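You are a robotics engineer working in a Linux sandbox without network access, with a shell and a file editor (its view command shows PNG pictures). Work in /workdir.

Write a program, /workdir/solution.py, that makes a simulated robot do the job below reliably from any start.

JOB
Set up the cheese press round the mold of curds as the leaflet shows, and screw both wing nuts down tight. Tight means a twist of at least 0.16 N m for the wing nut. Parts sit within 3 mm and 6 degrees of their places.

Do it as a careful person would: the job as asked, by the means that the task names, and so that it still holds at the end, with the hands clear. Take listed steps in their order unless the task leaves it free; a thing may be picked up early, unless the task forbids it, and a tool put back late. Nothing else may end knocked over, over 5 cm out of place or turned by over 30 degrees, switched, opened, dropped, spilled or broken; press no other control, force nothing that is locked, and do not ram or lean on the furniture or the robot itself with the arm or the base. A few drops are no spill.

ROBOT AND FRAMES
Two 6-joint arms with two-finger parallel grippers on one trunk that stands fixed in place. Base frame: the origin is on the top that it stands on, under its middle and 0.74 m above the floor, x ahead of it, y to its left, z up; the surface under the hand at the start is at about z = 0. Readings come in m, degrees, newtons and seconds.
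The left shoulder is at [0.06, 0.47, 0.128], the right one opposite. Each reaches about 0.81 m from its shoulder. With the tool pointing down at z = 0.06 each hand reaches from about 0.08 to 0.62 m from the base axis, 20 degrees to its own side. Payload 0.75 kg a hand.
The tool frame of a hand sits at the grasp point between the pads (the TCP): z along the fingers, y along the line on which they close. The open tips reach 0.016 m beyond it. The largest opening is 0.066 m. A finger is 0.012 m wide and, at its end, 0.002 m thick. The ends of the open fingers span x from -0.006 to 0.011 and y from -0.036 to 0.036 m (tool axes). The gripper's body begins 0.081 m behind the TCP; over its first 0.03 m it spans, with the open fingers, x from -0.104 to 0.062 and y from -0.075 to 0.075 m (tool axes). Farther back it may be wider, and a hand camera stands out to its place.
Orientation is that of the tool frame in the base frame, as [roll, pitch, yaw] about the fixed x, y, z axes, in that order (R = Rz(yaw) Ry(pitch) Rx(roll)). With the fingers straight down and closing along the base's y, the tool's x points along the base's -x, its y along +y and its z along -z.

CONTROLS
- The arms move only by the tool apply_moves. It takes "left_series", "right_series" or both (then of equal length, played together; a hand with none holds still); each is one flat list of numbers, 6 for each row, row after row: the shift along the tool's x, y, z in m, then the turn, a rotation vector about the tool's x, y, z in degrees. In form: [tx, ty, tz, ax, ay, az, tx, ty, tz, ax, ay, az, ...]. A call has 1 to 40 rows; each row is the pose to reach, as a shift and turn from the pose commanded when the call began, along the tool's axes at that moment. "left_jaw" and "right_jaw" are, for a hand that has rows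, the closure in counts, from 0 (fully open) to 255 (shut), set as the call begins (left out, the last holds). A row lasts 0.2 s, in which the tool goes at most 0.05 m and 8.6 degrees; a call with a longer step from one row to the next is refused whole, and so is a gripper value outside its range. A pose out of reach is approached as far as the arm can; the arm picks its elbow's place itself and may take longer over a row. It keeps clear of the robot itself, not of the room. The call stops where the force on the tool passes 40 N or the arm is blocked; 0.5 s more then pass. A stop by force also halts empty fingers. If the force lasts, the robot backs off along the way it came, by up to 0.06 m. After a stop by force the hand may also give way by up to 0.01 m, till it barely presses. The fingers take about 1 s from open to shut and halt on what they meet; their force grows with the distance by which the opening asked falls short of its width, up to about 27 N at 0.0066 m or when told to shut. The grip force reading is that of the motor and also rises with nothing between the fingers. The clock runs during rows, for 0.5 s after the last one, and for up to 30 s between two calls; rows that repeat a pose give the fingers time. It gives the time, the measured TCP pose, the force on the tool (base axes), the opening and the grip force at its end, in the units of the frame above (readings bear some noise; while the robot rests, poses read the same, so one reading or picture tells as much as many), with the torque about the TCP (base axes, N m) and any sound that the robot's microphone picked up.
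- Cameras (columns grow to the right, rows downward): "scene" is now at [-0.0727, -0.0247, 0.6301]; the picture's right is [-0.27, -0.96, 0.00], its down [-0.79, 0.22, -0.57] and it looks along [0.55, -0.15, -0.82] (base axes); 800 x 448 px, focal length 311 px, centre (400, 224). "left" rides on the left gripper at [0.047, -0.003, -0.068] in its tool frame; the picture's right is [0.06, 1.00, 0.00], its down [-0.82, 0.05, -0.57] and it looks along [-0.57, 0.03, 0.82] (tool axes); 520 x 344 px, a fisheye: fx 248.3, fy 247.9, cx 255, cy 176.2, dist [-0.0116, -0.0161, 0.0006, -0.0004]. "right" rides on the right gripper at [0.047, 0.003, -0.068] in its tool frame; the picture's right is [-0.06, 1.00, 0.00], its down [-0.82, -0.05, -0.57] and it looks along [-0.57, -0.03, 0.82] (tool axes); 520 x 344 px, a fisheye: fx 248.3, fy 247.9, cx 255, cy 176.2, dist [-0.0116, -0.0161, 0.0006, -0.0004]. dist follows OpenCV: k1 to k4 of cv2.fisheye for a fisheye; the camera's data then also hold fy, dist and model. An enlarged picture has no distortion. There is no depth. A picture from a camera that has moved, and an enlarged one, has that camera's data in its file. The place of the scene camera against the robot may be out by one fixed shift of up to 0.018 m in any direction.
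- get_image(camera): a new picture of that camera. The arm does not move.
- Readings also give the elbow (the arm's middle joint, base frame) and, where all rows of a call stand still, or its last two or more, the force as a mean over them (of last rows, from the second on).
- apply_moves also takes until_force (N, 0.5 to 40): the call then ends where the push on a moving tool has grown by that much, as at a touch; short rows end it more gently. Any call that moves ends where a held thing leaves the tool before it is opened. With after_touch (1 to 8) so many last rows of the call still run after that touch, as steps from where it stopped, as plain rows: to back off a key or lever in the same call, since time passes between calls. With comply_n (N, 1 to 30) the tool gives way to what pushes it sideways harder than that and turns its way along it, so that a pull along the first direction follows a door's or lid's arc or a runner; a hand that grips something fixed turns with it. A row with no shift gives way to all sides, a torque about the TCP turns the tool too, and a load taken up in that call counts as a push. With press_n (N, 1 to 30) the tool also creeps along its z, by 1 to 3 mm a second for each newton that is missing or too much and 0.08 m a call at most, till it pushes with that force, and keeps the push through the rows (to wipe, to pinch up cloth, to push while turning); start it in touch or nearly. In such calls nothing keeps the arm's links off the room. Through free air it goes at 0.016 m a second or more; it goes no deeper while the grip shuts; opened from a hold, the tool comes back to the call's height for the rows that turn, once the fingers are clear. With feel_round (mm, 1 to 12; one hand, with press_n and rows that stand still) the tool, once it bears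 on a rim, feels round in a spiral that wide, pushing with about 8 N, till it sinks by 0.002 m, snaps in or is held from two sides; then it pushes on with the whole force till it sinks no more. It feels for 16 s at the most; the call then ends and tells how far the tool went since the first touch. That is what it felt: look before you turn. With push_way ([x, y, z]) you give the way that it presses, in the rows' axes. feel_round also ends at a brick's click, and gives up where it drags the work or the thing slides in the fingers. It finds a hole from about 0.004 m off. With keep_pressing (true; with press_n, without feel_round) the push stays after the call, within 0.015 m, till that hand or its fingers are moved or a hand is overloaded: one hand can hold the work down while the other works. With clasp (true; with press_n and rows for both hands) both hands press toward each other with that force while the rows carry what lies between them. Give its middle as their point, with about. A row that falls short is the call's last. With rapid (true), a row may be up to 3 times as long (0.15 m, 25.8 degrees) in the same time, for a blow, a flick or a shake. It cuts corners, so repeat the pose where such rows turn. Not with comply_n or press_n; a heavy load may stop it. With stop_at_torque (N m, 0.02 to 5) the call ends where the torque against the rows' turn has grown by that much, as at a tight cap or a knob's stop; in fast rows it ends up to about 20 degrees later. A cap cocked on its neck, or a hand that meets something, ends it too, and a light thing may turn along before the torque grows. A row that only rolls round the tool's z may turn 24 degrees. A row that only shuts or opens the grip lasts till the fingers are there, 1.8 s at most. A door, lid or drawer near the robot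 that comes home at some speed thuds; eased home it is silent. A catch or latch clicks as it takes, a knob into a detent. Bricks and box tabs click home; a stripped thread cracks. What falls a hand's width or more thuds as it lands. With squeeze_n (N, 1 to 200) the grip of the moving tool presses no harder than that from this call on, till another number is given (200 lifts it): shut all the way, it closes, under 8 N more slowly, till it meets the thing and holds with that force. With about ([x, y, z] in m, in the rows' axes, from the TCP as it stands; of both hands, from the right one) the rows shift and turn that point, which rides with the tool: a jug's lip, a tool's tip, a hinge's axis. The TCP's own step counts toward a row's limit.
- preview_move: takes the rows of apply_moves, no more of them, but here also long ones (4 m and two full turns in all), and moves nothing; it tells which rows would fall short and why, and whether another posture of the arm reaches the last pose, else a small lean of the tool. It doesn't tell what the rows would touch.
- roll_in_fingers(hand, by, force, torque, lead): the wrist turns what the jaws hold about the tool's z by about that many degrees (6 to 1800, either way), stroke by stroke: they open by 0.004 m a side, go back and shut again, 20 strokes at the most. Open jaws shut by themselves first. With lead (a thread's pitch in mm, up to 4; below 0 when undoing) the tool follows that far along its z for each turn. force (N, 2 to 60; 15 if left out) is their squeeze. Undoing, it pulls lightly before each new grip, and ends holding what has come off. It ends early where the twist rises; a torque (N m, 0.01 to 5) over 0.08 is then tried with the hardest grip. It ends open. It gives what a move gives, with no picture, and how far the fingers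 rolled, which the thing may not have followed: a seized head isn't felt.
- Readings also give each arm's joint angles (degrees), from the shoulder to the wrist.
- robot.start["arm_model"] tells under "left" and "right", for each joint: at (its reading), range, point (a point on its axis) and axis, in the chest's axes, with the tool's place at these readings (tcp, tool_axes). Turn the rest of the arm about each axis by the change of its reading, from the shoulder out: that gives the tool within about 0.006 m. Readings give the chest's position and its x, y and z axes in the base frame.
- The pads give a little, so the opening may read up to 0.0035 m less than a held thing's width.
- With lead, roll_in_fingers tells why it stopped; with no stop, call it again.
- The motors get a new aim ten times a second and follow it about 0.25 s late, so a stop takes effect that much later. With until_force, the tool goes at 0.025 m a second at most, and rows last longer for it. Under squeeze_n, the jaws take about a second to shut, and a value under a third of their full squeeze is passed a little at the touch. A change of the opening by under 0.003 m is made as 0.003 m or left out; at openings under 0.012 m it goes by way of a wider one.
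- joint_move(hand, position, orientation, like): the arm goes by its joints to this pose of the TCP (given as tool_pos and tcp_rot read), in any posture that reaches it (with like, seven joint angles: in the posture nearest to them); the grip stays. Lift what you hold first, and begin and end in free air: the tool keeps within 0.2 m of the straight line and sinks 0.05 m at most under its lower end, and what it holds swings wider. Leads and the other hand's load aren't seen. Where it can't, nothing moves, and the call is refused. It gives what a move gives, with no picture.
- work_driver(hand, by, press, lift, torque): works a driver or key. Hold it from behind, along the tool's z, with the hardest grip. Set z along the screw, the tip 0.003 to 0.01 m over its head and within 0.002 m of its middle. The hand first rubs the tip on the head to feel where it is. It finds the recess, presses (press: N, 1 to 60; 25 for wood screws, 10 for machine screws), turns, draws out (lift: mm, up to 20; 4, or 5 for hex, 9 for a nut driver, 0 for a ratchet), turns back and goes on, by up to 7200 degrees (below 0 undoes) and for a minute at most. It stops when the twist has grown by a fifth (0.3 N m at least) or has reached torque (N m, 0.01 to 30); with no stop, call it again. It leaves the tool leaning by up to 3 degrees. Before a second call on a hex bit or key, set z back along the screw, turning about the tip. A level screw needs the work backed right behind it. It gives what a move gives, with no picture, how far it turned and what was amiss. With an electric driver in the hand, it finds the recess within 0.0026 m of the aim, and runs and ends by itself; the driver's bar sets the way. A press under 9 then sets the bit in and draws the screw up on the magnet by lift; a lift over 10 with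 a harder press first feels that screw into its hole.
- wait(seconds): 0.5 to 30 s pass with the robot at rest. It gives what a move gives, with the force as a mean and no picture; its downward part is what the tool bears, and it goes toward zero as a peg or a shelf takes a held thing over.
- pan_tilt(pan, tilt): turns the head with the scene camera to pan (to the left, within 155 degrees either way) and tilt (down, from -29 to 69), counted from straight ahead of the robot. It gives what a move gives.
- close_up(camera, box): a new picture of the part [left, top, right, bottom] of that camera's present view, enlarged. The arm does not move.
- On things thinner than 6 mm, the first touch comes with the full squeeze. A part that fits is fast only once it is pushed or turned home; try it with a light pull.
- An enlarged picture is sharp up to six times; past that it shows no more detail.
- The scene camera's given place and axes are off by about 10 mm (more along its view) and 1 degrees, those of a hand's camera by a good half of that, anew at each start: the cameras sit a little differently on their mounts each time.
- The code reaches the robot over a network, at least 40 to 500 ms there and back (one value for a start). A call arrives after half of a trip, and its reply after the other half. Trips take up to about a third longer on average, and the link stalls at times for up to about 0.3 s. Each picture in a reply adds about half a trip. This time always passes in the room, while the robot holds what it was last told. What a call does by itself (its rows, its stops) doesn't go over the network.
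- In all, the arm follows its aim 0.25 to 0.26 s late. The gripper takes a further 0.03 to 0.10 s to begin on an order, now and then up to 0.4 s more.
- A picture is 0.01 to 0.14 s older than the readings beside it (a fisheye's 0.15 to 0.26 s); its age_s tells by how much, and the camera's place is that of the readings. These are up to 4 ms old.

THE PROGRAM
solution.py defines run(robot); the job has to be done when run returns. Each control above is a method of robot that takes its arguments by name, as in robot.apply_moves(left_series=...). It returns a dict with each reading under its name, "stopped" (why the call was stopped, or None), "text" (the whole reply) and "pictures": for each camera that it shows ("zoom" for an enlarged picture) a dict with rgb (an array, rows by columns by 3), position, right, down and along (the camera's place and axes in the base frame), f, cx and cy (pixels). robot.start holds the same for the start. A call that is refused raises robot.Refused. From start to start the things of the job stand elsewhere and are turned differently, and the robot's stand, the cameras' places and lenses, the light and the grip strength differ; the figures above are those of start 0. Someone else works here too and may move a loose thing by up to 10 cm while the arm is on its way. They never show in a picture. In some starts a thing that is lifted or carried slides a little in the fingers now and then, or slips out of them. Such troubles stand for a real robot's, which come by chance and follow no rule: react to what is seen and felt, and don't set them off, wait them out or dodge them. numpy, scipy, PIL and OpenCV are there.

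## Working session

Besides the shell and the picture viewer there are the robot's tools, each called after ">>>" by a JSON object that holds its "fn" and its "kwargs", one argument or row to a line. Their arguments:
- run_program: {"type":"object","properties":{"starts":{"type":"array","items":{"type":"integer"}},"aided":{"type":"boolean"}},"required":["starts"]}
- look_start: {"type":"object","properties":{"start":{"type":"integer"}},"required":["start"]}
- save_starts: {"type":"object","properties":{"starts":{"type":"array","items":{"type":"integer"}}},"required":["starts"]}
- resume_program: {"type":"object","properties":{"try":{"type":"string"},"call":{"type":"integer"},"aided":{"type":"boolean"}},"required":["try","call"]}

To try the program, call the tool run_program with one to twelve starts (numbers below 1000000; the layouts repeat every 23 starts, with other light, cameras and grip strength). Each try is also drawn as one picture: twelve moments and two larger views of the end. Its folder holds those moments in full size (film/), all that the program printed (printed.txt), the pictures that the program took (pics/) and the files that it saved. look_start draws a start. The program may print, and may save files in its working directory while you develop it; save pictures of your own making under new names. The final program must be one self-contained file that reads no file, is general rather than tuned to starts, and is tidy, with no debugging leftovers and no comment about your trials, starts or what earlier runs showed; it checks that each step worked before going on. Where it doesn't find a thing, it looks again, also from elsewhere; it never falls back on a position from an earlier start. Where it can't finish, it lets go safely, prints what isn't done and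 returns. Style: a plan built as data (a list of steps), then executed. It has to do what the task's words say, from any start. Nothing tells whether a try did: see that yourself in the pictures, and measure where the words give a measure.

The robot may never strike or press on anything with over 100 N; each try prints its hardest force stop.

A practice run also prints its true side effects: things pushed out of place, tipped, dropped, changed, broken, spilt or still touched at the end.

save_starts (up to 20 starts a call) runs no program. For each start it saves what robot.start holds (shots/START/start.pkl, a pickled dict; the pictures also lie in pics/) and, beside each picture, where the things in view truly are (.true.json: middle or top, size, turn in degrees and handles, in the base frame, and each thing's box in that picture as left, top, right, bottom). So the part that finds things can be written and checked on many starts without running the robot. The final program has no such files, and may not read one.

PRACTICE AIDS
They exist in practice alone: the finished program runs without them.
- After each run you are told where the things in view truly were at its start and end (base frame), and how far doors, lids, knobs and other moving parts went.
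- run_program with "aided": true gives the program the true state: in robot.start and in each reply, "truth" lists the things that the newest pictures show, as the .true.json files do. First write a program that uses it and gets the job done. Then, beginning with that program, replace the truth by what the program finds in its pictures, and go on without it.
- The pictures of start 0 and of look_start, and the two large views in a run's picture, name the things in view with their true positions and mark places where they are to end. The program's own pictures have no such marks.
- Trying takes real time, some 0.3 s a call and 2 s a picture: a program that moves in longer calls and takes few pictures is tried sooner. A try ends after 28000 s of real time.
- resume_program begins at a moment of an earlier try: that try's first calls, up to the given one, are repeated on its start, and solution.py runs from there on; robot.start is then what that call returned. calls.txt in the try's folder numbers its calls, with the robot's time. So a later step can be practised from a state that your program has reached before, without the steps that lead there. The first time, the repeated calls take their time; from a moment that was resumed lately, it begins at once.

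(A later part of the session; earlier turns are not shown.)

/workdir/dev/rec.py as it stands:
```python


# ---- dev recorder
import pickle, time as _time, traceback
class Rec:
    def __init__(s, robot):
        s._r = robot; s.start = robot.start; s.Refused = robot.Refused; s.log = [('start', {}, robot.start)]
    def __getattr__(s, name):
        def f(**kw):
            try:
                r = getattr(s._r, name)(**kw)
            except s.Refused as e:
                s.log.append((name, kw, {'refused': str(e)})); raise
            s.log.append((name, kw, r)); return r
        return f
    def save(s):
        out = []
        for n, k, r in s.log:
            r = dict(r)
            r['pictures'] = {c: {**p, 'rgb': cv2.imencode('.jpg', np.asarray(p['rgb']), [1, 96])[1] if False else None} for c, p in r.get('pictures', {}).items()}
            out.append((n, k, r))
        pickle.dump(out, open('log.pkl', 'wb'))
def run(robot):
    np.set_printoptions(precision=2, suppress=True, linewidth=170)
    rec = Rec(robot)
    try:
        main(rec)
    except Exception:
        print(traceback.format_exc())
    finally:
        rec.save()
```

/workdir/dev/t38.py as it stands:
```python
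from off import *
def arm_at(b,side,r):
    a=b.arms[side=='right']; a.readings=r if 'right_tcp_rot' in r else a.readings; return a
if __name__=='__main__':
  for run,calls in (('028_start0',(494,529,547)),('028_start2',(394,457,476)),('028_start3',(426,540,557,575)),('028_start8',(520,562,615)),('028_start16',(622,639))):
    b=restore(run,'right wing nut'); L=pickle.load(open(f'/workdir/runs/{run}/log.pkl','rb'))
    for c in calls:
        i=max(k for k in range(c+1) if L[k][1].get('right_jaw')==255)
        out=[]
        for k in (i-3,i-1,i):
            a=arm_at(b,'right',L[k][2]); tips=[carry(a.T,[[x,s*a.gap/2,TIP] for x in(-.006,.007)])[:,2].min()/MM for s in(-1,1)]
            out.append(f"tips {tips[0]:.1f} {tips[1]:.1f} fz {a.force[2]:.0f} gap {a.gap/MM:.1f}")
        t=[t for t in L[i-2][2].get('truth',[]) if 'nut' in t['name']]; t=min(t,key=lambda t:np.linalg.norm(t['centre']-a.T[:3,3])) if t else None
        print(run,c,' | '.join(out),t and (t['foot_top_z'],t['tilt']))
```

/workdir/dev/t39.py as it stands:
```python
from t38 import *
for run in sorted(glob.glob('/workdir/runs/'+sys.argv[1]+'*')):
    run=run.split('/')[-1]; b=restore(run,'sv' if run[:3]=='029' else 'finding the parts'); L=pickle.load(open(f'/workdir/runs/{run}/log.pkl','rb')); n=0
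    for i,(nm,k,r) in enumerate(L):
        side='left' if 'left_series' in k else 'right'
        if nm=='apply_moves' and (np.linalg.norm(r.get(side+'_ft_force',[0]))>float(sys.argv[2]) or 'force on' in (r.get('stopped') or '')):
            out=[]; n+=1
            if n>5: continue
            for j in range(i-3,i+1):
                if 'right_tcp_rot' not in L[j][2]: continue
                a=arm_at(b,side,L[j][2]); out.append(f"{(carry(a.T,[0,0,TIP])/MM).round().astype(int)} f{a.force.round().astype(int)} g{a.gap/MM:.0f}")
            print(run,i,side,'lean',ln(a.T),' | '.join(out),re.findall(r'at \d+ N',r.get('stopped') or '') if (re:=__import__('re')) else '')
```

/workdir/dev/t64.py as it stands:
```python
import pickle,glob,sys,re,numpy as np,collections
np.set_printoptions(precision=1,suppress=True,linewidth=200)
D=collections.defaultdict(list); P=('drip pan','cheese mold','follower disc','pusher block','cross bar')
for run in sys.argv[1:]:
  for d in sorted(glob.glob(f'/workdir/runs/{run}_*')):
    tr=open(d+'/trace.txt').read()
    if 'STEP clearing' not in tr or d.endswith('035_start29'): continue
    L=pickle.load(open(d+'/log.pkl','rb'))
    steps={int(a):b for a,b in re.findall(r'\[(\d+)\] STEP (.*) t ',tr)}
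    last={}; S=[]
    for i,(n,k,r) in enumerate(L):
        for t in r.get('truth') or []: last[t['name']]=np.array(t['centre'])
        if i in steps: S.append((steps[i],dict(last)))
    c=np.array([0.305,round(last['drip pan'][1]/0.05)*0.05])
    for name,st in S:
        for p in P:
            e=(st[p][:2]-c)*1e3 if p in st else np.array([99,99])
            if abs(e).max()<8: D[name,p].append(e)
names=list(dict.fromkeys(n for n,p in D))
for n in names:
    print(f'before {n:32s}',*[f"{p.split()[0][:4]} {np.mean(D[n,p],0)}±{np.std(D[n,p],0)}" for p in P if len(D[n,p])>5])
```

```bash
cd /workdir/dev; python3 t64.py 038 | tail -1; grep -E "SETBACK|PRESS MOVED" ../runs/038_*/trace.txt | cut -c9-190; python3 t39.py 038 24 | tail -30; sed -n '/STEP left collar/,$p' ../runs/038_start77/trace.txt | cut -c1-180
```

```text
before clearing the hands               drip [0.2 0.3]±[0.6 0.6] chee [0.2 0.2]±[0.6 0.4] foll [-0.1  0.4]±[0.3 0.5] push [-0.3  0.3]±[0.6 0.7] cros [-0.1 -0.2]±[0.5 0.7]
038_start76/trace.txt:[511] SETBACK the part has been moved ['persist', 'mount', 'take', 'check_unmoved']
038_start82/trace.txt:[403] SETBACK the part sits too crookedly in the fingers ['persist', 'mount', 'insert', 'goal_for']
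038_start82/trace.txt:[487] SETBACK the part sits too crookedly in the fingers ['persist', 'mount', 'insert', 'goal_for']
038_start82/trace.txt:[576] SETBACK the right hand is held back ['persist', 'mount', 'take', 'align']
038_start82/trace.txt:[590] SETBACK the right hand is held back ['persist', 'mount', 'take', 'align']
038_start82/trace.txt:[603] SETBACK the right hand is held back ['persist', 'mount', 'take', 'align']
038_start83/trace.txt:[224] SETBACK the right arm was stopped: stopped in row 8 (right hand): the held thing left the tool; the commanded pose is now the measured one ['persist', 'mo
038_start83/trace.txt:[288] SETBACK the part has been moved ['persist', 'mount', 'take', 'check_unmoved']
038_start83/trace.txt:[465] SETBACK the right arm was stopped: stopped in row 8 (right hand): the held thing left the tool; the commanded pose is now the measured one ['persist', 'mo
038_start83/trace.txt:[516] SETBACK the right arm was stopped: stopped in row 8 (right hand): the held thing left the tool; the commanded pose is now the measured one ['persist', 'mo
038_start83/trace.txt:[562] SETBACK the left arm was stopped: stopped in row 6 (left hand): the held thing left the tool; the commanded pose is now the measured one ['persist', 'moun
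038_start83/trace.txt:[596] SETBACK the left arm was stopped: stopped in row 6 (left hand): the held thing left the tool; the commanded pose is now the measured one ['persist', 'moun
038_start84/trace.txt:[189] SETBACK the part has been moved ['persist', 'mount', 'take', 'check_unmoved']
038_start84/trace.txt:[339] SETBACK the right hand is held back ['persist', 'mount', 'insert', 'align']
038_start87/trace.txt:[377] SETBACK the part sits too crookedly in the fingers ['persist', 'mount', 'insert', 'goal_for']
038_start87/trace.txt:[426] SETBACK the part sits too crookedly in the fingers ['persist', 'mount', 'insert', 'goal_for']
038_start87/trace.txt:[465] SETBACK the part sits too crookedly in the fingers ['persist', 'mount', 'insert', 'goal_for']
038_start92/trace.txt:[196] SETBACK the part has been moved ['persist', 'mount', 'take', 'check_unmoved']
038_start95/trace.txt:[419] SETBACK the part has been moved ['persist', 'mount', 'take', 'check_unmoved']
038_start95/trace.txt:[509] SETBACK the fingers missed the part ['main', 'persist', 'mount', 'take']
038_start77 531 right lean 18 [ 165 -376    9] f[-4  0 17] g56 | [ 165 -376    9] f[-5  0 28] g55 []
038_start77 596 left lean 3 [299  50 196] f[ 4 -8 16] g17 | [299  51 195] f[ 1 -1 11] g17 | [299  51 195] f[-1  4 -1] g17 | [299  52 195] f[ -2   6 -24] g17 []
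038_start82 576 right lean 11 [ 163 -326   49] f[3 1 0] g21 | [ 157 -326   13] f[-1 -4 20] g19 | [ 158 -325   12] f[-2 -4 31] g19 []
038_start82 590 right lean 13 [ 165 -323   51] f[3 2 0] g21 | [ 157 -327   12] f[ 0 -5 19] g19 | [ 157 -327   12] f[-1 -4 28] g19 []
038_start83 641 left lean 1 [299  33 193] f[  7 -10  14] g16 | [298  34 192] f[ 5 -9 12] g16 | [298  34 192] f[-4  8 -8] g16 | [298  34 193] f[ -6  10 -23] g16 []
038_start87 492 right lean 18 [ 153 -299   19] f[0 0 2] g12 | [ 152 -299   16] f[0 1 2] g12 | [ 152 -300   15] f[-3 -3 15] g12 | [ 152 -300   15] f[-4 -3 24] g12 []
[305] STEP left collar t 605.0
[309]  seen collar 0.91 [ 197.82 -440.08   16.92] tilt 1.3 roll -0 err [-1.05 -0.08 -0.08]
[313]  move right cost 2.75 width 22 open 36 gripcost 0.40 lean 15 15 to [299.05  50.36 168.61] 0 2.9 s 
[321]   held collar 0.91 [ 0.2 -0.4 -0.6 -0.9  0.2 -0.8] gap 20.2 err [-1.23  0.23 -0.04]
[324]   held collar 0.89 [-0.2  0.   0.2  0.2  0.1  0.1] gap 20.2 err [0.55 0.64 0.5 ]
[330]   align 6 calls [-1.8 -0.4  1.2 -0.   0.2  0.3]
[340]   lowered [297.2  50.  196.2] -> [299.   50.3 168.9] left 0.3 [5.2, 9.6, 2.9] err [-0.04 -0.06 -0.06]
[347]  seen collar 0.81 [298.68  50.08 176.37] tilt 0.3 roll -0 err [ 0.62 -0.28  0.37]
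[347] STEP right wing nut t 671.4
[352]  seen nut 0.79 [ 208.22 -323.37   18.76] tilt 91.3 roll -19 err [-0.41 -0.31 -0.24]
[352]  no move 0.0
[352]  move right cost 4.51 width 16 open 25 gripcost 1.00 lean 18 49 to [ 367.07 -415.07   13.92] 30 6.4 s G:wing
[361]   held nut 0.83 [ 0.5  0.2 -0.9  2.8  0.2  3.1] gap 14.5 err [-1.08  0.03  1.27]
[363]   held nut 0.84 [ 1.5  0.1 -1.7 -2.  -5.3 -1.9] gap 14.5 err [-1.62 -1.87  1.37]
[366]   lowered [ 367.  -415.5   20.7] -> [ 367.1 -415.    17.7] left 0.3 [-1.3, -0.1, 2.1] err [-1.07 -0.86  0.83]
[373]  seen nut 0.85 [ 367.06 -416.7    21.43] tilt 0.5 roll -0 err [-0.97 -0.6   0.43]
[373]  move right cost 0.49 width 18 open 32 gripcost 0.00 lean 0 0 to [ 297.75 -149.64  191.  ] 0 0.0 s G:hub
[381]   held nut 0.84 [-1.  -1.   0.   0.1  3.4 -0.5] gap 16.8 err [-0.95 -0.45  0.12]
[385]   held nut 0.82 [-1.  -0.2  1.2 -1.1  1.3  0. ] gap 16.8 err [ 0.28  0.63 -0.47]
[391]   lowered [ 297.6 -150.   195.3] -> [ 297.5 -148.5  189. ] left 3.0 [5.3, 6.5, 12.6] err [-0.38  0.95 -1.34]
[394]   thread True dz -1.2 [  4.4   4.2 -12. ] gap 16.8 err [-0.   -1.09 -1.84]
[401]  seen nut 0.81 [ 297.41 -149.36  201.25] tilt 3.0 roll -3 err [-0.35  0.28  0.25]
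[401] STEP left wing nut t 789.4
[406]  seen nut 0.73 [ 163.08 -379.38    8.41] tilt 93.2 roll -15 err [-0.18  0.39 -0.59]
[406]  no move 0.0
[408]  move right cost 7.10 width 42 open 56 gripcost 4.00 lean 30 38 to [135.86 -84.14   3.92] 30 5.1 s G:scoop
[524]  move right cost 5.51 width 42 open 56 gripcost 4.00 lean 18 8 to [ 308.27 -361.73   18.88] 90 12.3 s G:scoop
[534]   held nut 0.74 [-1.5 -2.6  0.2 -0.4  1.8 -1.9] gap 40.9 err [-0.42 -0.74 -0.97]
[537]   held nut 0.80 [-0.1 -1.3 -0.6 -3.3  1.1 -1.7] gap 40.9 err [-1.11 -0.08 -1.02]
[540]   lowered [ 308.2 -361.5   21.8] -> [ 308.7 -361.3   18.9] left 0.1 [-0.7, 0.2, 1.4] err [-0.94  0.12 -1.01]
[547]  seen nut 0.79 [ 297.92 -367.89   18.5 ] tilt 92.5 roll 17 err [-0.42 -0.25 -0.5 ]
[547]  no move 0.0
[547]  move right cost 4.13 width 16 open 25 gripcost 1.20 lean 20 49 to [145.07 -82.92   3.92] 30 2.4 s G:wing
[556]   held nut 0.84 [ 2.7 -0.4 -2.   1.4 -6.5  1.5] gap 14.5 err [-1.54 -0.71  0.83]
[561]   held nut 0.81 [-0.7 -0.1  0.6 -3.   3.  -1.8] gap 14.5 err [ 0.75 -0.18  1.09]
[565]   lowered [145.  -82.2  11.6] -> [145.7 -84.8   5.8] left -1.6 [-1.0, -0.9, 0.8] err [ 0.55 -0.12 -0.02]
[572]  seen nut 0.84 [147.13 -84.75  11.75] tilt 0.8 roll -1 err [-0.04 -0.09  0.75]
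[572]  move left cost 0.41 width 18 open 32 gripcost 0.00 lean 1 0 to [299.05  50.36 191.  ] 0 0.0 s G:hub
[586]   held nut 0.86 [-1.7 -0.9  0.3 -0.4  3.3 -0.3] gap 16.8 err [0.56 0.34 0.27]
[589]   held nut 0.86 [ 0.3  0.1 -0.5  0.2 -0.3 -0.3] gap 16.8 err [0.66 0.29 0.2 ]
[593]   lowered [298.4  50.4 194.6] -> [299.   50.8 190.7] left 4.7 [4.5, -8.4, 16.1] err [-0.13  0.52  0.45]
[596]   thread True dz -1.2 [ -2.2   6.  -23.5] gap 16.8 err [-0.21 -0.08  0.11]
[603]  seen nut 0.75 [298.97  50.89 201.76] tilt 0.7 roll -0 err [-0.08  0.54  0.76]
[603] STEP running the left wing nut down t 1051.0
[625]   turn left twist 0.00 z 188.8 calls 8 [6.6, -10.6, -0.5] err [-0.12 -0.16  0.51] 
[689]   turn left twist 0.46 z 183.9 calls 16 [-0.5, 0.1, -2.7] err [-2.05 -0.15  0.59] stopped in row 9 (left hand): the torque grew by the amount 
[690] STEP tightening the right wing nut t 1222.6
[771]   turn right twist 0.51 z 183.4 calls 16 [-0.2, -0.4, 0.2] err [-0.05 -0.28  0.09] stopped in row 20 (right hand): the torque grew by the amoun
[777]  seen nut 0.82 [ 297.89 -149.89  195.78] tilt 1.8 roll -1 err [ 0.13 -0.25  0.78]
[777] STEP tightening the left wing nut t 1398.7
[792]   turn left twist 0.49 z 183.8 calls 8 [-2.0, 3.3, -0.5] err [-0.04  0.5   0.49] stopped in row 5 (left hand): the torque grew by the amount 
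[798]  seen nut 0.82 [301.6   50.46 195.65] tilt 0.7 roll 1 err [0.55 0.11 0.65]
[798] STEP clearing the hands t 1448.7
```

```bash
cd /workdir/dev; sed -n '/STEP right wing/,/STEP running/p' ../runs/038_start82/trace.txt | cut -c1-175; echo; sed -n '/STEP right wing/,/STEP running/p' ../runs/038_start87/trace.txt | cut -c1-175
```

```text
[473] STEP right wing nut t 923.6
[478]  seen nut 0.76 [ 154.93 -309.7     7.98] tilt 91.8 roll -19 err [-0.55  0.34 -1.02]
[478]  no move 0.0
[478]  move right cost 5.40 width 13 open 19 gripcost 1.40 lean 19 60 to [ 372.93 -415.07   13.92] 30 8.2 s G:hub
[487]   held nut 0.86 [ 0.4  0.3 -0.2 -1.7  1.  -1.7] gap 12.4 err [-1.06 -0.62  0.03]
[487] SETBACK the part sits too crookedly in the fingers ['persist', 'mount', 'insert', 'goal_for']
[512] found 2 views 3 s {'nut': [[211, -397, 19], [155, -309, 9]]}
[516]  seen nut 0.79 [ 210.12 -397.61   17.89] tilt 90.8 roll -20 err [-0.68 -0.77 -1.11]
[516]  no move 0.0
[516]  move right cost 3.93 width 16 open 25 gripcost 1.00 lean 17 49 to [ 365.86 -414.14   13.92] 30 3.2 s G:wing
[524]   held nut 0.85 [-0.   0.2 -0.2  2.7  1.1  1.1] gap 14.6 err [-0.39 -0.07 -1.  ]
[526]   held nut 0.81 [ 1.2  0.4 -1.4 -1.2 -3.6 -1.8] gap 14.6 err [-1.3  -0.49  0.54]
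[531]   lowered [ 366.  -413.6   21.1] -> [ 365.1 -413.6   17.3] left -0.2 [-1.0, 0.0, 0.5] err [-0.54 -0.2   0.39]
[538]  seen nut 0.80 [ 363.81 -415.69   22.31] tilt 2.3 roll -1 err [-0.05 -0.39  1.31]
[538]  move right cost 0.49 width 18 open 32 gripcost 0.00 lean 2 0 to [ 282.87 -137.58  191.  ] 0 0.0 s G:hub
[546]   held nut 0.86 [-0.2  0.5 -0.1  1.2  1.2  0.5] gap 17.0 err [-1.42 -0.57  0.58]
[549]   held nut 0.81 [-0.3 -0.1 -0.1  0.   1.3  0.2] gap 17.0 err [ 0.1   0.25 -0.36]
[555]   lowered [ 282.9 -137.   195.6] -> [ 282.5 -137.7  190.6] left 4.6 [-1.5, -0.8, 9.2] err [-0.37 -0.15  0.3 ]
[558]   thread True dz -0.9 [ -3.6  -3.6 -18.1] gap 17.0 err [0.17 0.06 0.39]
[565]  seen nut 0.85 [ 282.46 -137.83  201.14] tilt 0.3 roll -0 err [-0.41 -0.25  0.14]
[565] STEP left wing nut t 1126.3
[571]  seen nut 0.75 [ 153.93 -311.01    7.88] tilt 91.0 roll -18 err [-0.57  0.03 -1.12]
[571]  no move 0.0
[571]  move right cost 5.30 width 16 open 21 gripcost 1.80 lean 11 51 to [134.35 -81.51   3.92] 30 5.5 s G:wing
[576] SETBACK the right hand is held back ['persist', 'mount', 'take', 'align']
[581] found 2 views 2 s {'nut': [[155, -309, 9]]}
[585]  seen nut 0.76 [ 153.58 -311.07    8.3 ] tilt 91.9 roll -20 err [-0.91 -0.03 -0.7 ]
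[585]  no move 0.0
[585]  move right cost 5.13 width 16 open 21 gripcost 1.80 lean 13 51 to [134.35 -81.51   3.92] 30 6.1 s G:wing
[590] SETBACK the right hand is held back ['persist', 'mount', 'take', 'align']
[595] found 2 views 2 s {'nut': [[155, -309, 9]]}
[599]  seen nut 0.79 [ 153.73 -310.91    8.41] tilt 91.1 roll -20 err [-0.76  0.14 -0.59]
[599]  no move 0.0
[599]  move right cost 5.22 width 16 open 21 gripcost 1.60 lean 13 55 to [134.93 -82.92   3.92] 30 5.9 s G:wing
[603] SETBACK the right hand is held back ['persist', 'mount', 'take', 'align']
[608] found 2 views 2 s {'nut': [[155, -310, 9]]}
[612]  seen nut 0.74 [ 153.92 -311.14    8.24] tilt 90.7 roll -19 err [-0.57 -0.09 -0.76]
[612]  no move 0.0
[612]  move right cost 6.69 width 16 open 21 gripcost 1.80 lean 11 51 to [134.35 -81.51   3.92] 30 6.6 s G:wing
[612]  move right cost 0.82 width 13 open 23 gripcost 0.30 lean 9 10 to [ 388.27 -291.73   18.88] 90 1.9 s G:hub
[620]   held nut 0.82 [ 1.3 -0.8 -0.1 -1.9 -0.   2.5] gap 13.2 err [-0.75 -0.65 -0.43]
[622]   held nut 0.86 [ 0.  -0.  -0.3 -0.6  0.4 -0.2] gap 13.0 err [-0.18  0.07 -0.14]
[628]   lowered [ 388.5 -291.3   22.3] -> [ 388.6 -291.9   19.6] left 0.7 [-1.5, -0.7, 9.1] err [-1.13  0.04  0.58]
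[635]  seen nut 0.69 [ 378.18 -299.53   19.01] tilt 88.8 roll 19 err [-1.26 -1.29  0.01]
[635]  no move 0.0
[635]  move right cost 3.93 width 16 open 25 gripcost 1.00 lean 16 49 to [144.14 -84.14   3.92] 30 2.7 s G:wing
[643]   held nut 0.80 [ 1.5 -0.7 -0.7  0.1 -3.7  1.4] gap 14.6 err [-1.27 -0.95  0.99]
[646]   held nut 0.81 [ 0.6 -0.1 -0.9 -2.9 -0.4 -1.1] gap 14.6 err [ 0.76 -0.44  1.43]
[649]   lowered [143.5 -83.8  11.2] -> [144.2 -84.    5.9] left -1.5 [-0.2, 0.4, 1.6] err [ 0.4  -0.71  1.06]
[657]  seen nut 0.84 [145.48 -86.09  10.99] tilt 2.7 roll -3 err [-0.2  -0.01 -0.01]
[657]  move left cost 0.64 width 18 open 32 gripcost 0.00 lean 3 0 to [282.15  62.41 191.  ] 0 0.0 s G:hub
[672]   held nut 0.81 [-0.4  0.4 -0.8  0.1  3.5  0.1] gap 17.0 err [-0.17  0.29  0.42]
[675]   held nut 0.83 [-0.1  0.1 -0.5  0.2  1.7 -0.6] gap 17.0 err [-0.81 -0.6   0.93]
[680]   lowered [282.3  62.9 195. ] -> [282.2  62.5 190.9] left 4.9 [2.4, -6.3, 13.1] err [-0.06  0.17  0.58]
[683]   thread True dz -2.2 [ -0.6   0.1 -13.4] gap 15.9 err [-0.06  0.13 -0.67]
[690]  seen nut 0.79 [282.49  62.6  200.72] tilt 0.3 roll 0 err [ 0.34  0.19 -0.28]
[690] STEP running the left wing nut down t 1442.6

[362] STEP right wing nut t 754.5
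[367]  seen nut 0.76 [ 160.11 -300.68    8.59] tilt 91.3 roll -18 err [ 0.11 -0.72 -0.41]
[367]  no move 0.0
[367]  move right cost 5.25 width 13 open 19 gripcost 1.40 lean 18 60 to [ 264.35 -268.49   13.92] 30 7.1 s G:hub
[375]   held nut 0.79 [-0.3  0.4  0.2  0.1  0.6 -0.4] gap 12.3 err [-0.06 -0.35 -0.11]
[377]   held nut 0.78 [-0.3 -0.3 -0.8 -1.7  1.8  0.7] gap 12.3 err [-0.29 -0.18  0.16]
[377] SETBACK the part sits too crookedly in the fingers ['persist', 'mount', 'insert', 'goal_for']
[414] found 2 views 3 s {'nut': [[159, -299, 9], [220, -390, 11]]}
[418]  seen nut 0.78 [ 159.15 -300.02    8.34] tilt 89.6 roll -20 err [ 0.14 -0.05 -0.66]
[418]  no move 0.0
[418]  move right cost 5.26 width 13 open 19 gripcost 1.40 lean 20 60 to [ 264.35 -268.49   13.92] 30 6.3 s G:hub
[426]   held nut 0.83 [ 0.6 -0.9 -0.  -3.3 -0.3 -0.5] gap 12.3 err [-0.57 -0.49 -0.79]
[426] SETBACK the part sits too crookedly in the fingers ['persist', 'mount', 'insert', 'goal_for']
[451] found 2 views 3 s {'nut': [[159, -297, 9], [220, -390, 11]]}
[455]  seen nut 0.75 [ 158.26 -298.      8.12] tilt 92.5 roll -18 err [-0.72 -0.02 -0.88]
[455]  no move 0.0
[455]  move right cost 5.24 width 13 open 19 gripcost 1.40 lean 18 60 to [ 264.35 -268.49   13.92] 30 6.5 s G:hub
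[463]   held nut 0.79 [-0.1  0.8  0.2  0.9  0.9 -0.2] gap 12.3 err [-0.52 -0.05 -0.94]
[465]   held nut 0.79 [-0.5 -0.6  1.6 -2.9  3.   0.8] gap 12.2 err [-1.03 -0.31  0.35]
[465] SETBACK the part sits too crookedly in the fingers ['persist', 'mount', 'insert', 'goal_for']
[500] found 2 views 3 s {'nut': [[157, -299, 9], [220, -390, 11]]}
[504]  seen nut 0.75 [ 156.9  -299.76    8.67] tilt 92.2 roll -19 err [-0.1   0.24 -0.33]
[504]  no move 0.0
[504]  move right cost 5.27 width 13 open 19 gripcost 1.40 lean 19 60 to [ 264.35 -268.49   13.92] 30 7.5 s G:hub
[513]   held nut 0.79 [-0.2 -0.8  0.6  0.3  0.  -0.4] gap 12.3 err [ 0.24 -0.01 -0.24]
[515]   held nut 0.78 [-0.2 -0.3 -1.  -1.4  2.2  0.4] gap 12.3 err [-0.64 -0.35  0.37]
[519]   lowered [ 264.2 -267.8   17.4] -> [ 263.8 -268.8   14.3] left 0.4 [-1.7, -1.2, 7.6] err [-0.12 -0.7   0.44]
[526]  seen nut 0.84 [ 262.52 -268.18   21.43] tilt 0.8 roll 0 err [-0.06 -0.57  0.43]
[526]  move right cost 0.49 width 18 open 32 gripcost 0.00 lean 1 0 to [305.67 -46.02 191.  ] 0 0.0 s G:hub
[534]   held nut 0.83 [-0.1  0.7 -0.4  0.6  2.3  0.2] gap 16.7 err [-0.21 -0.34  0.02]
[537]   held nut 0.79 [ 0.  -0.   0.1  0.2 -0.3 -0.2] gap 16.7 err [-0.46 -0.18  0.58]
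[544]   lowered [306.1 -45.6 195.2] -> [305.7 -46.5 190.5] left 4.5 [2.9, 3.0, 12.7] err [-0.05 -0.53  0.18]
[547]   thread True dz -1.1 [ -6.8 -11.1 -11.1] gap 16.7 err [ 0.18 -0.06  0.06]
[554]  seen nut 0.77 [306.19 -46.13 201.05] tilt 1.3 roll 1 err [ 0.52 -0.12  0.05]
[554] STEP left wing nut t 1159.7
[558]  seen nut 0.78 [ 219.47 -390.38   11.52] tilt 0.3 roll 0 err [-0.72 -0.2   0.52]
[558]  no move 0.0
[566]  move right cost 0.93 width 42 open 56 gripcost 0.00 lean 15 15 to [140.  -40.   -0.6] 0 1.5 s G:tips
[576]   held nut 0.84 [-0.3  0.4  0.4 -0.5  1.   0.2] gap 40.9 err [-0.17  0.16  0.2 ]
[579]   held nut 0.80 [-2.  -0.2  2.4 -0.6  1.5 -0.5] gap 40.9 err [ 0.51  0.83 -2.58]
[584]   lowered [140.6 -39.6   3.4] -> [138.5 -40.3  -1.1] left -0.5 [-0.7, -1.7, 0.6] err [ 0.98  0.99 -2.43]
[591]  seen nut 0.82 [137.92 -40.96  11.37] tilt 0.3 roll -0 err [0.33 0.27 0.37]
[591]  move left cost 0.40 width 18 open 32 gripcost 0.00 lean 0 0 to [303.03 153.97 191.  ] 0 0.0 s G:hub
[605]   held nut 0.84 [-0.7 -0.3 -0.5  0.8  3.7 -0.3] gap 16.7 err [ 0.75 -0.17 -0.32]
[609]   held nut 0.83 [ 0.5 -0.2 -0.1 -1.4 -1.7  0.3] gap 16.7 err [-0.15 -0.5   0.51]
[615]   align 6 calls [-0.5 -0.5  0.1 -0.2  0.1  0. ]
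[619]   lowered [302.5 153.4 195.1] -> [302.8 153.9 190.7] left 4.7 [1.5, -4.4, 13.5] err [-0.31  0.04  0.44]
[622]   thread True dz -1.5 [ -0.2   0.2 -17.1] gap 16.7 err [ 0.22  0.07 -0.1 ]
[629]  seen nut 0.81 [303.23 153.99 201.18] tilt 0.2 roll -0 err [0.2  0.02 0.18]
[629] STEP running the left wing nut down t 1305.8
```

```bash
cd /workdir; ls; ls runs | tail -20; wc -l src/*; cat dev/build.py
```

```text
dev
pics
runs
shots
solution.py
src
start0
037_start56
037_start57
037_start58
037_start59
037_start60
037_start61
037_start62
037_start64
038_start70
038_start73
038_start76
038_start77
038_start80
038_start82
038_start83
038_start84
038_start87
038_start88
038_start92
038_start95
   94 src/a_math.py
  101 src/b_view.py
  155 src/c_shape.py
   53 src/c_things.py
  113 src/c_zkinds.py
  186 src/d_arm.py
  172 src/e_motion.py
   77 src/f_fit.py
   94 src/f_search.py
  117 src/g_calibrate.py
  232 src/h_bench.py
  270 src/i_handle.py
  243 src/k_plan.py
 1907 total
import sys,glob
def source(): return ''.join(open(f).read() for f in sorted(glob.glob('/workdir/src/*.py')))
if __name__=='__main__':
    s=source()
    if len(sys.argv)>1:
        s=s.replace('def run(robot)','def main(robot)')+open('/workdir/dev/rec.py').read()
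        for f in sys.argv[1:]:
            if ':' in f:
                import pickle,base64
                run,name=f.split(':'); st=pickle.load(open(f'/workdir/runs/{run}/states.pkl','rb'))[name]; print('resume at call',pickle.loads(st)['calls'])
                s+=f'\nSTATE={base64.b64encode(st)!r}\nFROM={name!r}\n'
            elif f!='rec': s+='\n'+open(f).read()
    open('/workdir/solution.py','w').write(s); compile(s,'solution.py','exec'); print(len(s.splitlines()),'lines')
```

```bash
cd /workdir; cat src/i_handle.py
```

```text
# ---------------------------------------------------------------- choosing grips

STEEPEST = 65 * DEG
FINGER_TIPS = np.array([[0, 0, TIP]])

# A place has: the poses in which a part may rest there, the rise above them from which it comes down, the
# height of the mouth of its guide, how much higher or lower it may come to rest, and whether it screws on.
Place = collections.namedtuple('Place', 'poses rise mouth give threaded', defaults=(0.025, 0.0, 0.0, False))
Move = collections.namedtuple('Move', 'cost arm grip body goal place')


def approaches(tools, rise, shares):
    """Tool poses on the two ways to some: along the fingers when the hand is empty, from a rise above when it is not."""
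    shares = np.array(shares)
    return np.concatenate([tools[None], tools @ shift(z=-shares * STANDOFF)[:, None], shift(z=shares * rise)[:, None] @ tools])


def strain(arm, tools, rise):
    """The cost of tool poses: it grows with the lean and near the arm's limits. An empty hand keeps some to spare."""
    spare = 0.0 if arm.load else 5 * DEG
    leeway = arm.leeway(arm.solve(approaches(tools, rise, [1]))).min(0)
    lean = np.arccos(np.clip(-tools[..., 2, 2], -1, 1))
    cost = (lean / (40 * DEG)) ** 2 + np.maximum(1 - leeway / (20 * DEG), 0) ** 2
    return np.where((leeway > 1.5 * DEG + spare) & (lean < STEEPEST - spare), cost, np.inf)


def toppling(poses):
    """The cost of letting a part go while it is tilted."""
    return 4 * poses[:, 2, 2] ** 2 * (1 - poses[:, 2, 2] ** 2)


def alike(tools, other, angle=10 * DEG):
    """Which tool poses come to the same place from nearly the same side as another."""
    return ((np.linalg.norm(tools[:, :3, 3] - other[:3, 3], axis=1) < 0.012)
            & ((tools[:, :3, :3] * other[:3, :3]).sum((1, 2)) > 1 + 2 * np.cos(angle)))


def crowding(bench, arm, grip, body, tools, rise):
    """The cost of having the open hand near other things than a body, at tool poses and on the ways to them."""
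    under = floors(bench.boards)
    obstacles = [thing for thing in bench.obstacles(body) if thing not in under]
    balls = hand_balls(grip.opening)
    balls[:, 3] += 7 * MM * (balls[:, 3] > 0) - 2 * MM * bool(arm.load)
    q = arm.solve(approaches(tools, rise, [0.15, 0.45, 1]))
    below, beside = clearance(arm, q[0], balls, under) + grip.sink, clearance(arm, q, balls, obstacles).min(0)
    foot = foot_room(arm, q[0], balls)
    cost = np.exp(-below / (1.5 * MM)) + 4 * np.exp(-beside / (4 * MM)) + 0.5 * np.exp(-foot / (10 * MM))
    return np.where((below > 0.8 * MM) & (beside > 1.5 * MM) & (foot > -20 * MM), cost, np.inf)


def add_crowding(bench, arm, grip, body, poses, rise, strains):
    """The whole cost of a grip on a part in those of some poses that may be the best; the others cost endlessly much."""
    costs, order = np.full(len(poses), np.inf), np.argsort(strains)[:np.isfinite(strains).sum()]
    for batch in (order[first:first + 30] for first in range(0, len(order), 30)):
        if strains[batch[0]] + 0.2 > costs.min():
            break
        costs[batch] = strains[batch] + crowding(bench, arm, grip, body, poses[batch] @ grip.T, rise)
    return costs


def best_move(bench, grips, body, place):
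    """The arm and the grip that best take a part to one of the poses of a place, or None."""
    if not len(place.poses):
        return None
    ends = [(body.T @ np.array(kind_of(body).symmetries), STANDOFF), (np.array(place.poses), place.rise)]
    options, best = [], Move(np.inf, *[None] * 5)
    for grip, arm in itertools.product(grips, bench.arms):
        if all((poses[:, 2] @ grip.T[:, 2]).min() < -np.cos(STEEPEST) for poses, _ in ends):
            a, b = (strain(arm, poses @ grip.T, rise) for poses, rise in ends)
            a = a + 1.5 * sum(alike(ends[0][0] @ grip.T, failed) for failed in bench.failed_grips)
            b = b + toppling(ends[1][0])
            options.append((grip.cost + a.min() + b.min(), arm, grip, a, b))
    for least, arm, grip, a, b in sorted(options, key=lambda option: option[0]):
        if least + 0.4 >= best.cost:
            break
        a = add_crowding(bench, arm, grip, body, *ends[0], a)
        if grip.cost + a.min() + b.min() + 0.2 >= best.cost:
            continue
        b = add_crowding(bench, arm, grip, body, shift(z=grip.hover) @ ends[1][0], place.rise, b)
        starts, stops = (np.nan_to_num(arm.solve(poses @ grip.T)) for poses, _ in ends)
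        total = (grip.cost + a[:, None] + b + 0.1 * np.linalg.norm(starts[:, None] - stops, axis=-1)
                 + 0.03 * np.linalg.norm(starts - arm.q, axis=-1)[:, None])
        i, j = np.unravel_index(total.argmin(), total.shape)
        if total[i, j] < best.cost and admitted(arm, ends[0][0][i] @ grip.T, grip.opening):
            best = Move(total[i, j], arm, grip, body.at(ends[0][0][i]), ends[1][0][j], place)
    return best if best.arm else None


# ---------------------------------------------------------------- taking and putting

def holds(arm, grip):
    """Whether the shut fingers stand as far apart as a grip has them; their pads give a little."""
    return abs(arm.gap - grip.width + 1.5 * MM) < 4.5 * MM


def check_load(bench, arm):
    """Measures how the load sits in the fingers, where it may have slid down."""
    if not holds(arm, arm.move.grip):
        raise Setback('the part has slipped')
    tool, others, body = arm.T, bench.things(), arm.carried()[0]
    views = [arm.look(surroundings(body, 0.015))]
    if body.half.max() > 0.1:
        views.append(bench.look(surroundings(body, 0.015), [fingers(arm.gap).at(tool), HAND.at(tool)]))
    support, seen = 0.35, None
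    for slid in shift(z=-millimetres(0, 7, 14, 21, 28)):
        merit, found = best_fit(body.at(slid @ body.T), views, np.array(kind_of(body).play), others, slid @ tool)
        if merit > support:
            support, seen = merit + 0.04, found
        if support > 0.72:
            break
    if not seen:
        raise Setback('the part is not seen in the fingers')
    arm.load = seen.at(inverse(tool) @ seen.T)


def check_unmoved(bench, arm, body, guess):
    """Makes sure that a part still lies where it was measured."""
    view, others = arm.look(surroundings(body, 0.01)), bench.things(guess)
    seen = fitted(body, [view], [2, 2, 1, 3, 3, 3], (3, 2, 1), others)
    if edge_support(seen, [view], others) < 0.35 or np.linalg.norm(seen.centre - body.centre) > 3 * MM:
        raise Setback('the part has been moved')


def steady(arm):
    """A test that tool poses keep the mold, if that is the load, within a small tilt of how it is now."""
    up = arm.T[2, :3]
    return (lambda tools: tools[..., 2, :3] @ up > np.cos(14 * DEG)) if arm.load.solids is MOLD.solids else None


def lift(bench, arm):
    """Raises the load till it is free of whatever guides it."""
    load, around = arm.carried()[0], np.concatenate([thing.skin(0.01) for thing in bench.things()])
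    free = (rise for rise in np.arange(STANDOFF, 0.16, 0.01) if load.distance(around - rise * UP).min() > 7 * MM)
    rise_by(arm, next(free, STANDOFF), 6 * MM)


def take(bench, move, guess):
    """Grips a part that has been measured and lifts it."""
    arm, grip, body = move.arm, move.grip, move.body
    tool = body.T @ grip.T
    bench.park(but=arm)
    bench.failed_grips.append(tool)
    arm.set_gap(grip.opening)
    bench.travel(arm, arm.solve(tool @ shift(z=-STANDOFF)))
    for back, tolerance in ((STANDOFF, 2 * MM), (0, 1.2 * MM)):
        align(arm, tool @ shift(z=-back), FINGER_TIPS, tolerance)
        check_unmoved(bench, arm, body, guess)
    if grip.sink:
        slide(arm, shift(z=-grip.sink / 2) @ tool, free=False)
    arm.set_gap(0)
    if not holds(arm, grip):
        slide(arm, shift(z=2 * MM) @ arm.T, free=False)
        arm.set_gap(grip.opening)
        slide(arm, arm.T @ shift(z=-STANDOFF))
        raise Setback('the fingers missed the part')
    bench.forget(guess)
    arm.load, arm.move = body.at(inverse(arm.T) @ body.T), move
    lift(bench, arm)
    check_load(bench, arm)
    if np.linalg.norm(arm.load.centre - carry(inverse(grip.T), body.middle)) > 9 * MM:
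        raise Setback('the part has slid in the fingers')
    bench.failed_grips.pop()


def press_on(arm, start, way, goal):
    """Moves up or down (way is 1 or -1) over a tool pose till the tool is at the height goal or is held back.

    The load is steered back to its line where the joints' friction leads it aside. The wrist keeps
    pace with the height reached, so that it does not swing the load outward when the arm is held back.
    """
    target, aside = shift(z=arm.T[2, 3] - start[2, 3]) @ start, np.zeros(2)
    while way * (goal - arm.T[2, 3]) > 0.5 * MM:
        lag, push = way * (target[2, 3] - arm.T[2, 3]), -way * arm.force[2]
        if lag > 9 * MM or (lag > 4 * MM and push > 8) or (lag > 1.5 * MM and push > 17):
            return False
        target = shift(z=way * np.clip(way * (goal - arm.T[2, 3]), 1.5 * MM, (2 if push > 8 else 3) * MM)) @ target
        leading, pacing = arm.solve(shift(*aside, np.array([0, -way * lag])) @ target)
        stopped = arm.send(np.array([[*leading[:3], *pacing[3:]]] * 2), free=False)
        if stopped:
            raise Setback(f'the {arm.side} arm was stopped: {stopped}')
        aside = np.clip(aside + 0.4 * ((start - arm.T) @ arm.load.T)[:2, 3], -1.5 * MM, 1.5 * MM)
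    return True


def lower(arm, start, level):
    """Lowers the load till it rests on something or is at a level. Returns how far above that it is."""
    press_on(arm, start, -1, arm.T[2, 3] - arm.carried()[0].T[2, 3] + level)
    return arm.carried()[0].T[2, 3] - level


def held_fast(arm):
    """Tries the load with a light pull."""
    return not press_on(arm, arm.T, 1, arm.T[2, 3] + 7 * MM) or arm.force[2] < -14


def start_thread(arm):
    """Turns the nut in the fingers onto its rod. Returns whether the thread has taken it."""
    before = arm.q
    arm.roll(np.pi, 12 * DEG, stop_at_torque=0.15)
    if held_fast(arm):
        return True
    rise_by(arm, 7 * MM)
    arm.roll(before[5] - arm.q[5])
    return False


def let_go(bench, arm):
    """Opens the fingers, notes where the part was left and draws the hand back."""
    arm.send(arm.q[None], free=False)
    bench.loose[name_of(arm.load)].insert(0, arm.carried()[0])
    arm.set_gap(arm.gap + arm.move.grip.opening - arm.move.grip.width + 1.5 * MM)
    arm.load = None
    slide(arm, arm.T @ shift(z=-STANDOFF))


def goal_for(bench, arm):
    """The pose of its place that suits the load best as it now sits in the fingers; a change costs extra."""
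    move, poses = arm.move, np.array(arm.move.place.poses)
    grip = move.grip._replace(T=inverse(arm.load.T))
    costs = strain(arm, poses @ grip.T, move.place.rise) + toppling(poses)
    costs += np.minimum(5 * np.abs(poses - move.goal).max((1, 2)), 1)
    costs = add_crowding(bench, arm, grip, None, shift(z=grip.hover) @ poses, move.place.rise, costs)
    if not np.isfinite(costs.min()):
        raise Setback('the part sits too crookedly in the fingers')
    return poses[costs.argmin()]


def insert(bench, arm):
    """Carries the load over its goal and lowers it there."""
    place, hover, goal = arm.move.place, arm.move.grip.hover, None

    def tool(height):
        return shift(z=height) @ goal @ inverse(arm.load.T)

    for attempt in range(7):
        if goal is None:
            goal = goal_for(bench, arm)
            arm.move = arm.move._replace(goal=goal)
            bench.travel(arm, arm.solve(tool(place.rise)), 0.012, steady(arm))
        align(arm, tool(place.rise), arm.load.leads, 2.5 * MM)
        check_load(bench, arm)
        if not np.allclose(goal_for(bench, arm), goal):
            goal = None
            continue
        start = shift(*bench.chance.normal(0, 0.25 * MM * attempt, 2)) @ tool(place.mouth + hover + 4 * MM)
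        align(arm, start, arm.load.leads, 0.8 * MM)
        left = lower(arm, start, goal[2, 3] + hover - place.give) - 2 * place.give
        if left < max(place.mouth / 2, 4 * MM) and (not place.threaded or start_thread(arm)):
            return
    raise Setback('the part does not go into its place')


def put_back(bench, arm):
    """Sets the load down where it was taken from, unless it has fallen or a thread holds it."""
    move, body = arm.move, arm.carried()[0]
    origin = move.body.T @ move.grip.T
    arm.set_gap(0)
    if not arm.grips:
        bench.loose[name_of(body)].insert(0, body.at(move.goal))
        arm.load = None
        return
    if not (move.place.threaded and np.linalg.norm((body.T - move.goal)[:3, 3]) < 0.01 and held_fast(arm)):
        if not alike(shift(z=origin[2, 3] - arm.T[2, 3])[None] @ arm.T, origin, 3 * DEG)[0]:
            lift(bench, arm)
            above = arm.solve(np.array([raised(arm, origin, share * STANDOFF) for share in (1.75, 1)]))
            bench.travel(arm, above[int(arm.leeway(above[0]) < 3 * DEG)], 0.012, steady(arm))
        press_on(arm, arm.T, -1, origin[2, 3] - MM)
    let_go(bench, arm)
```

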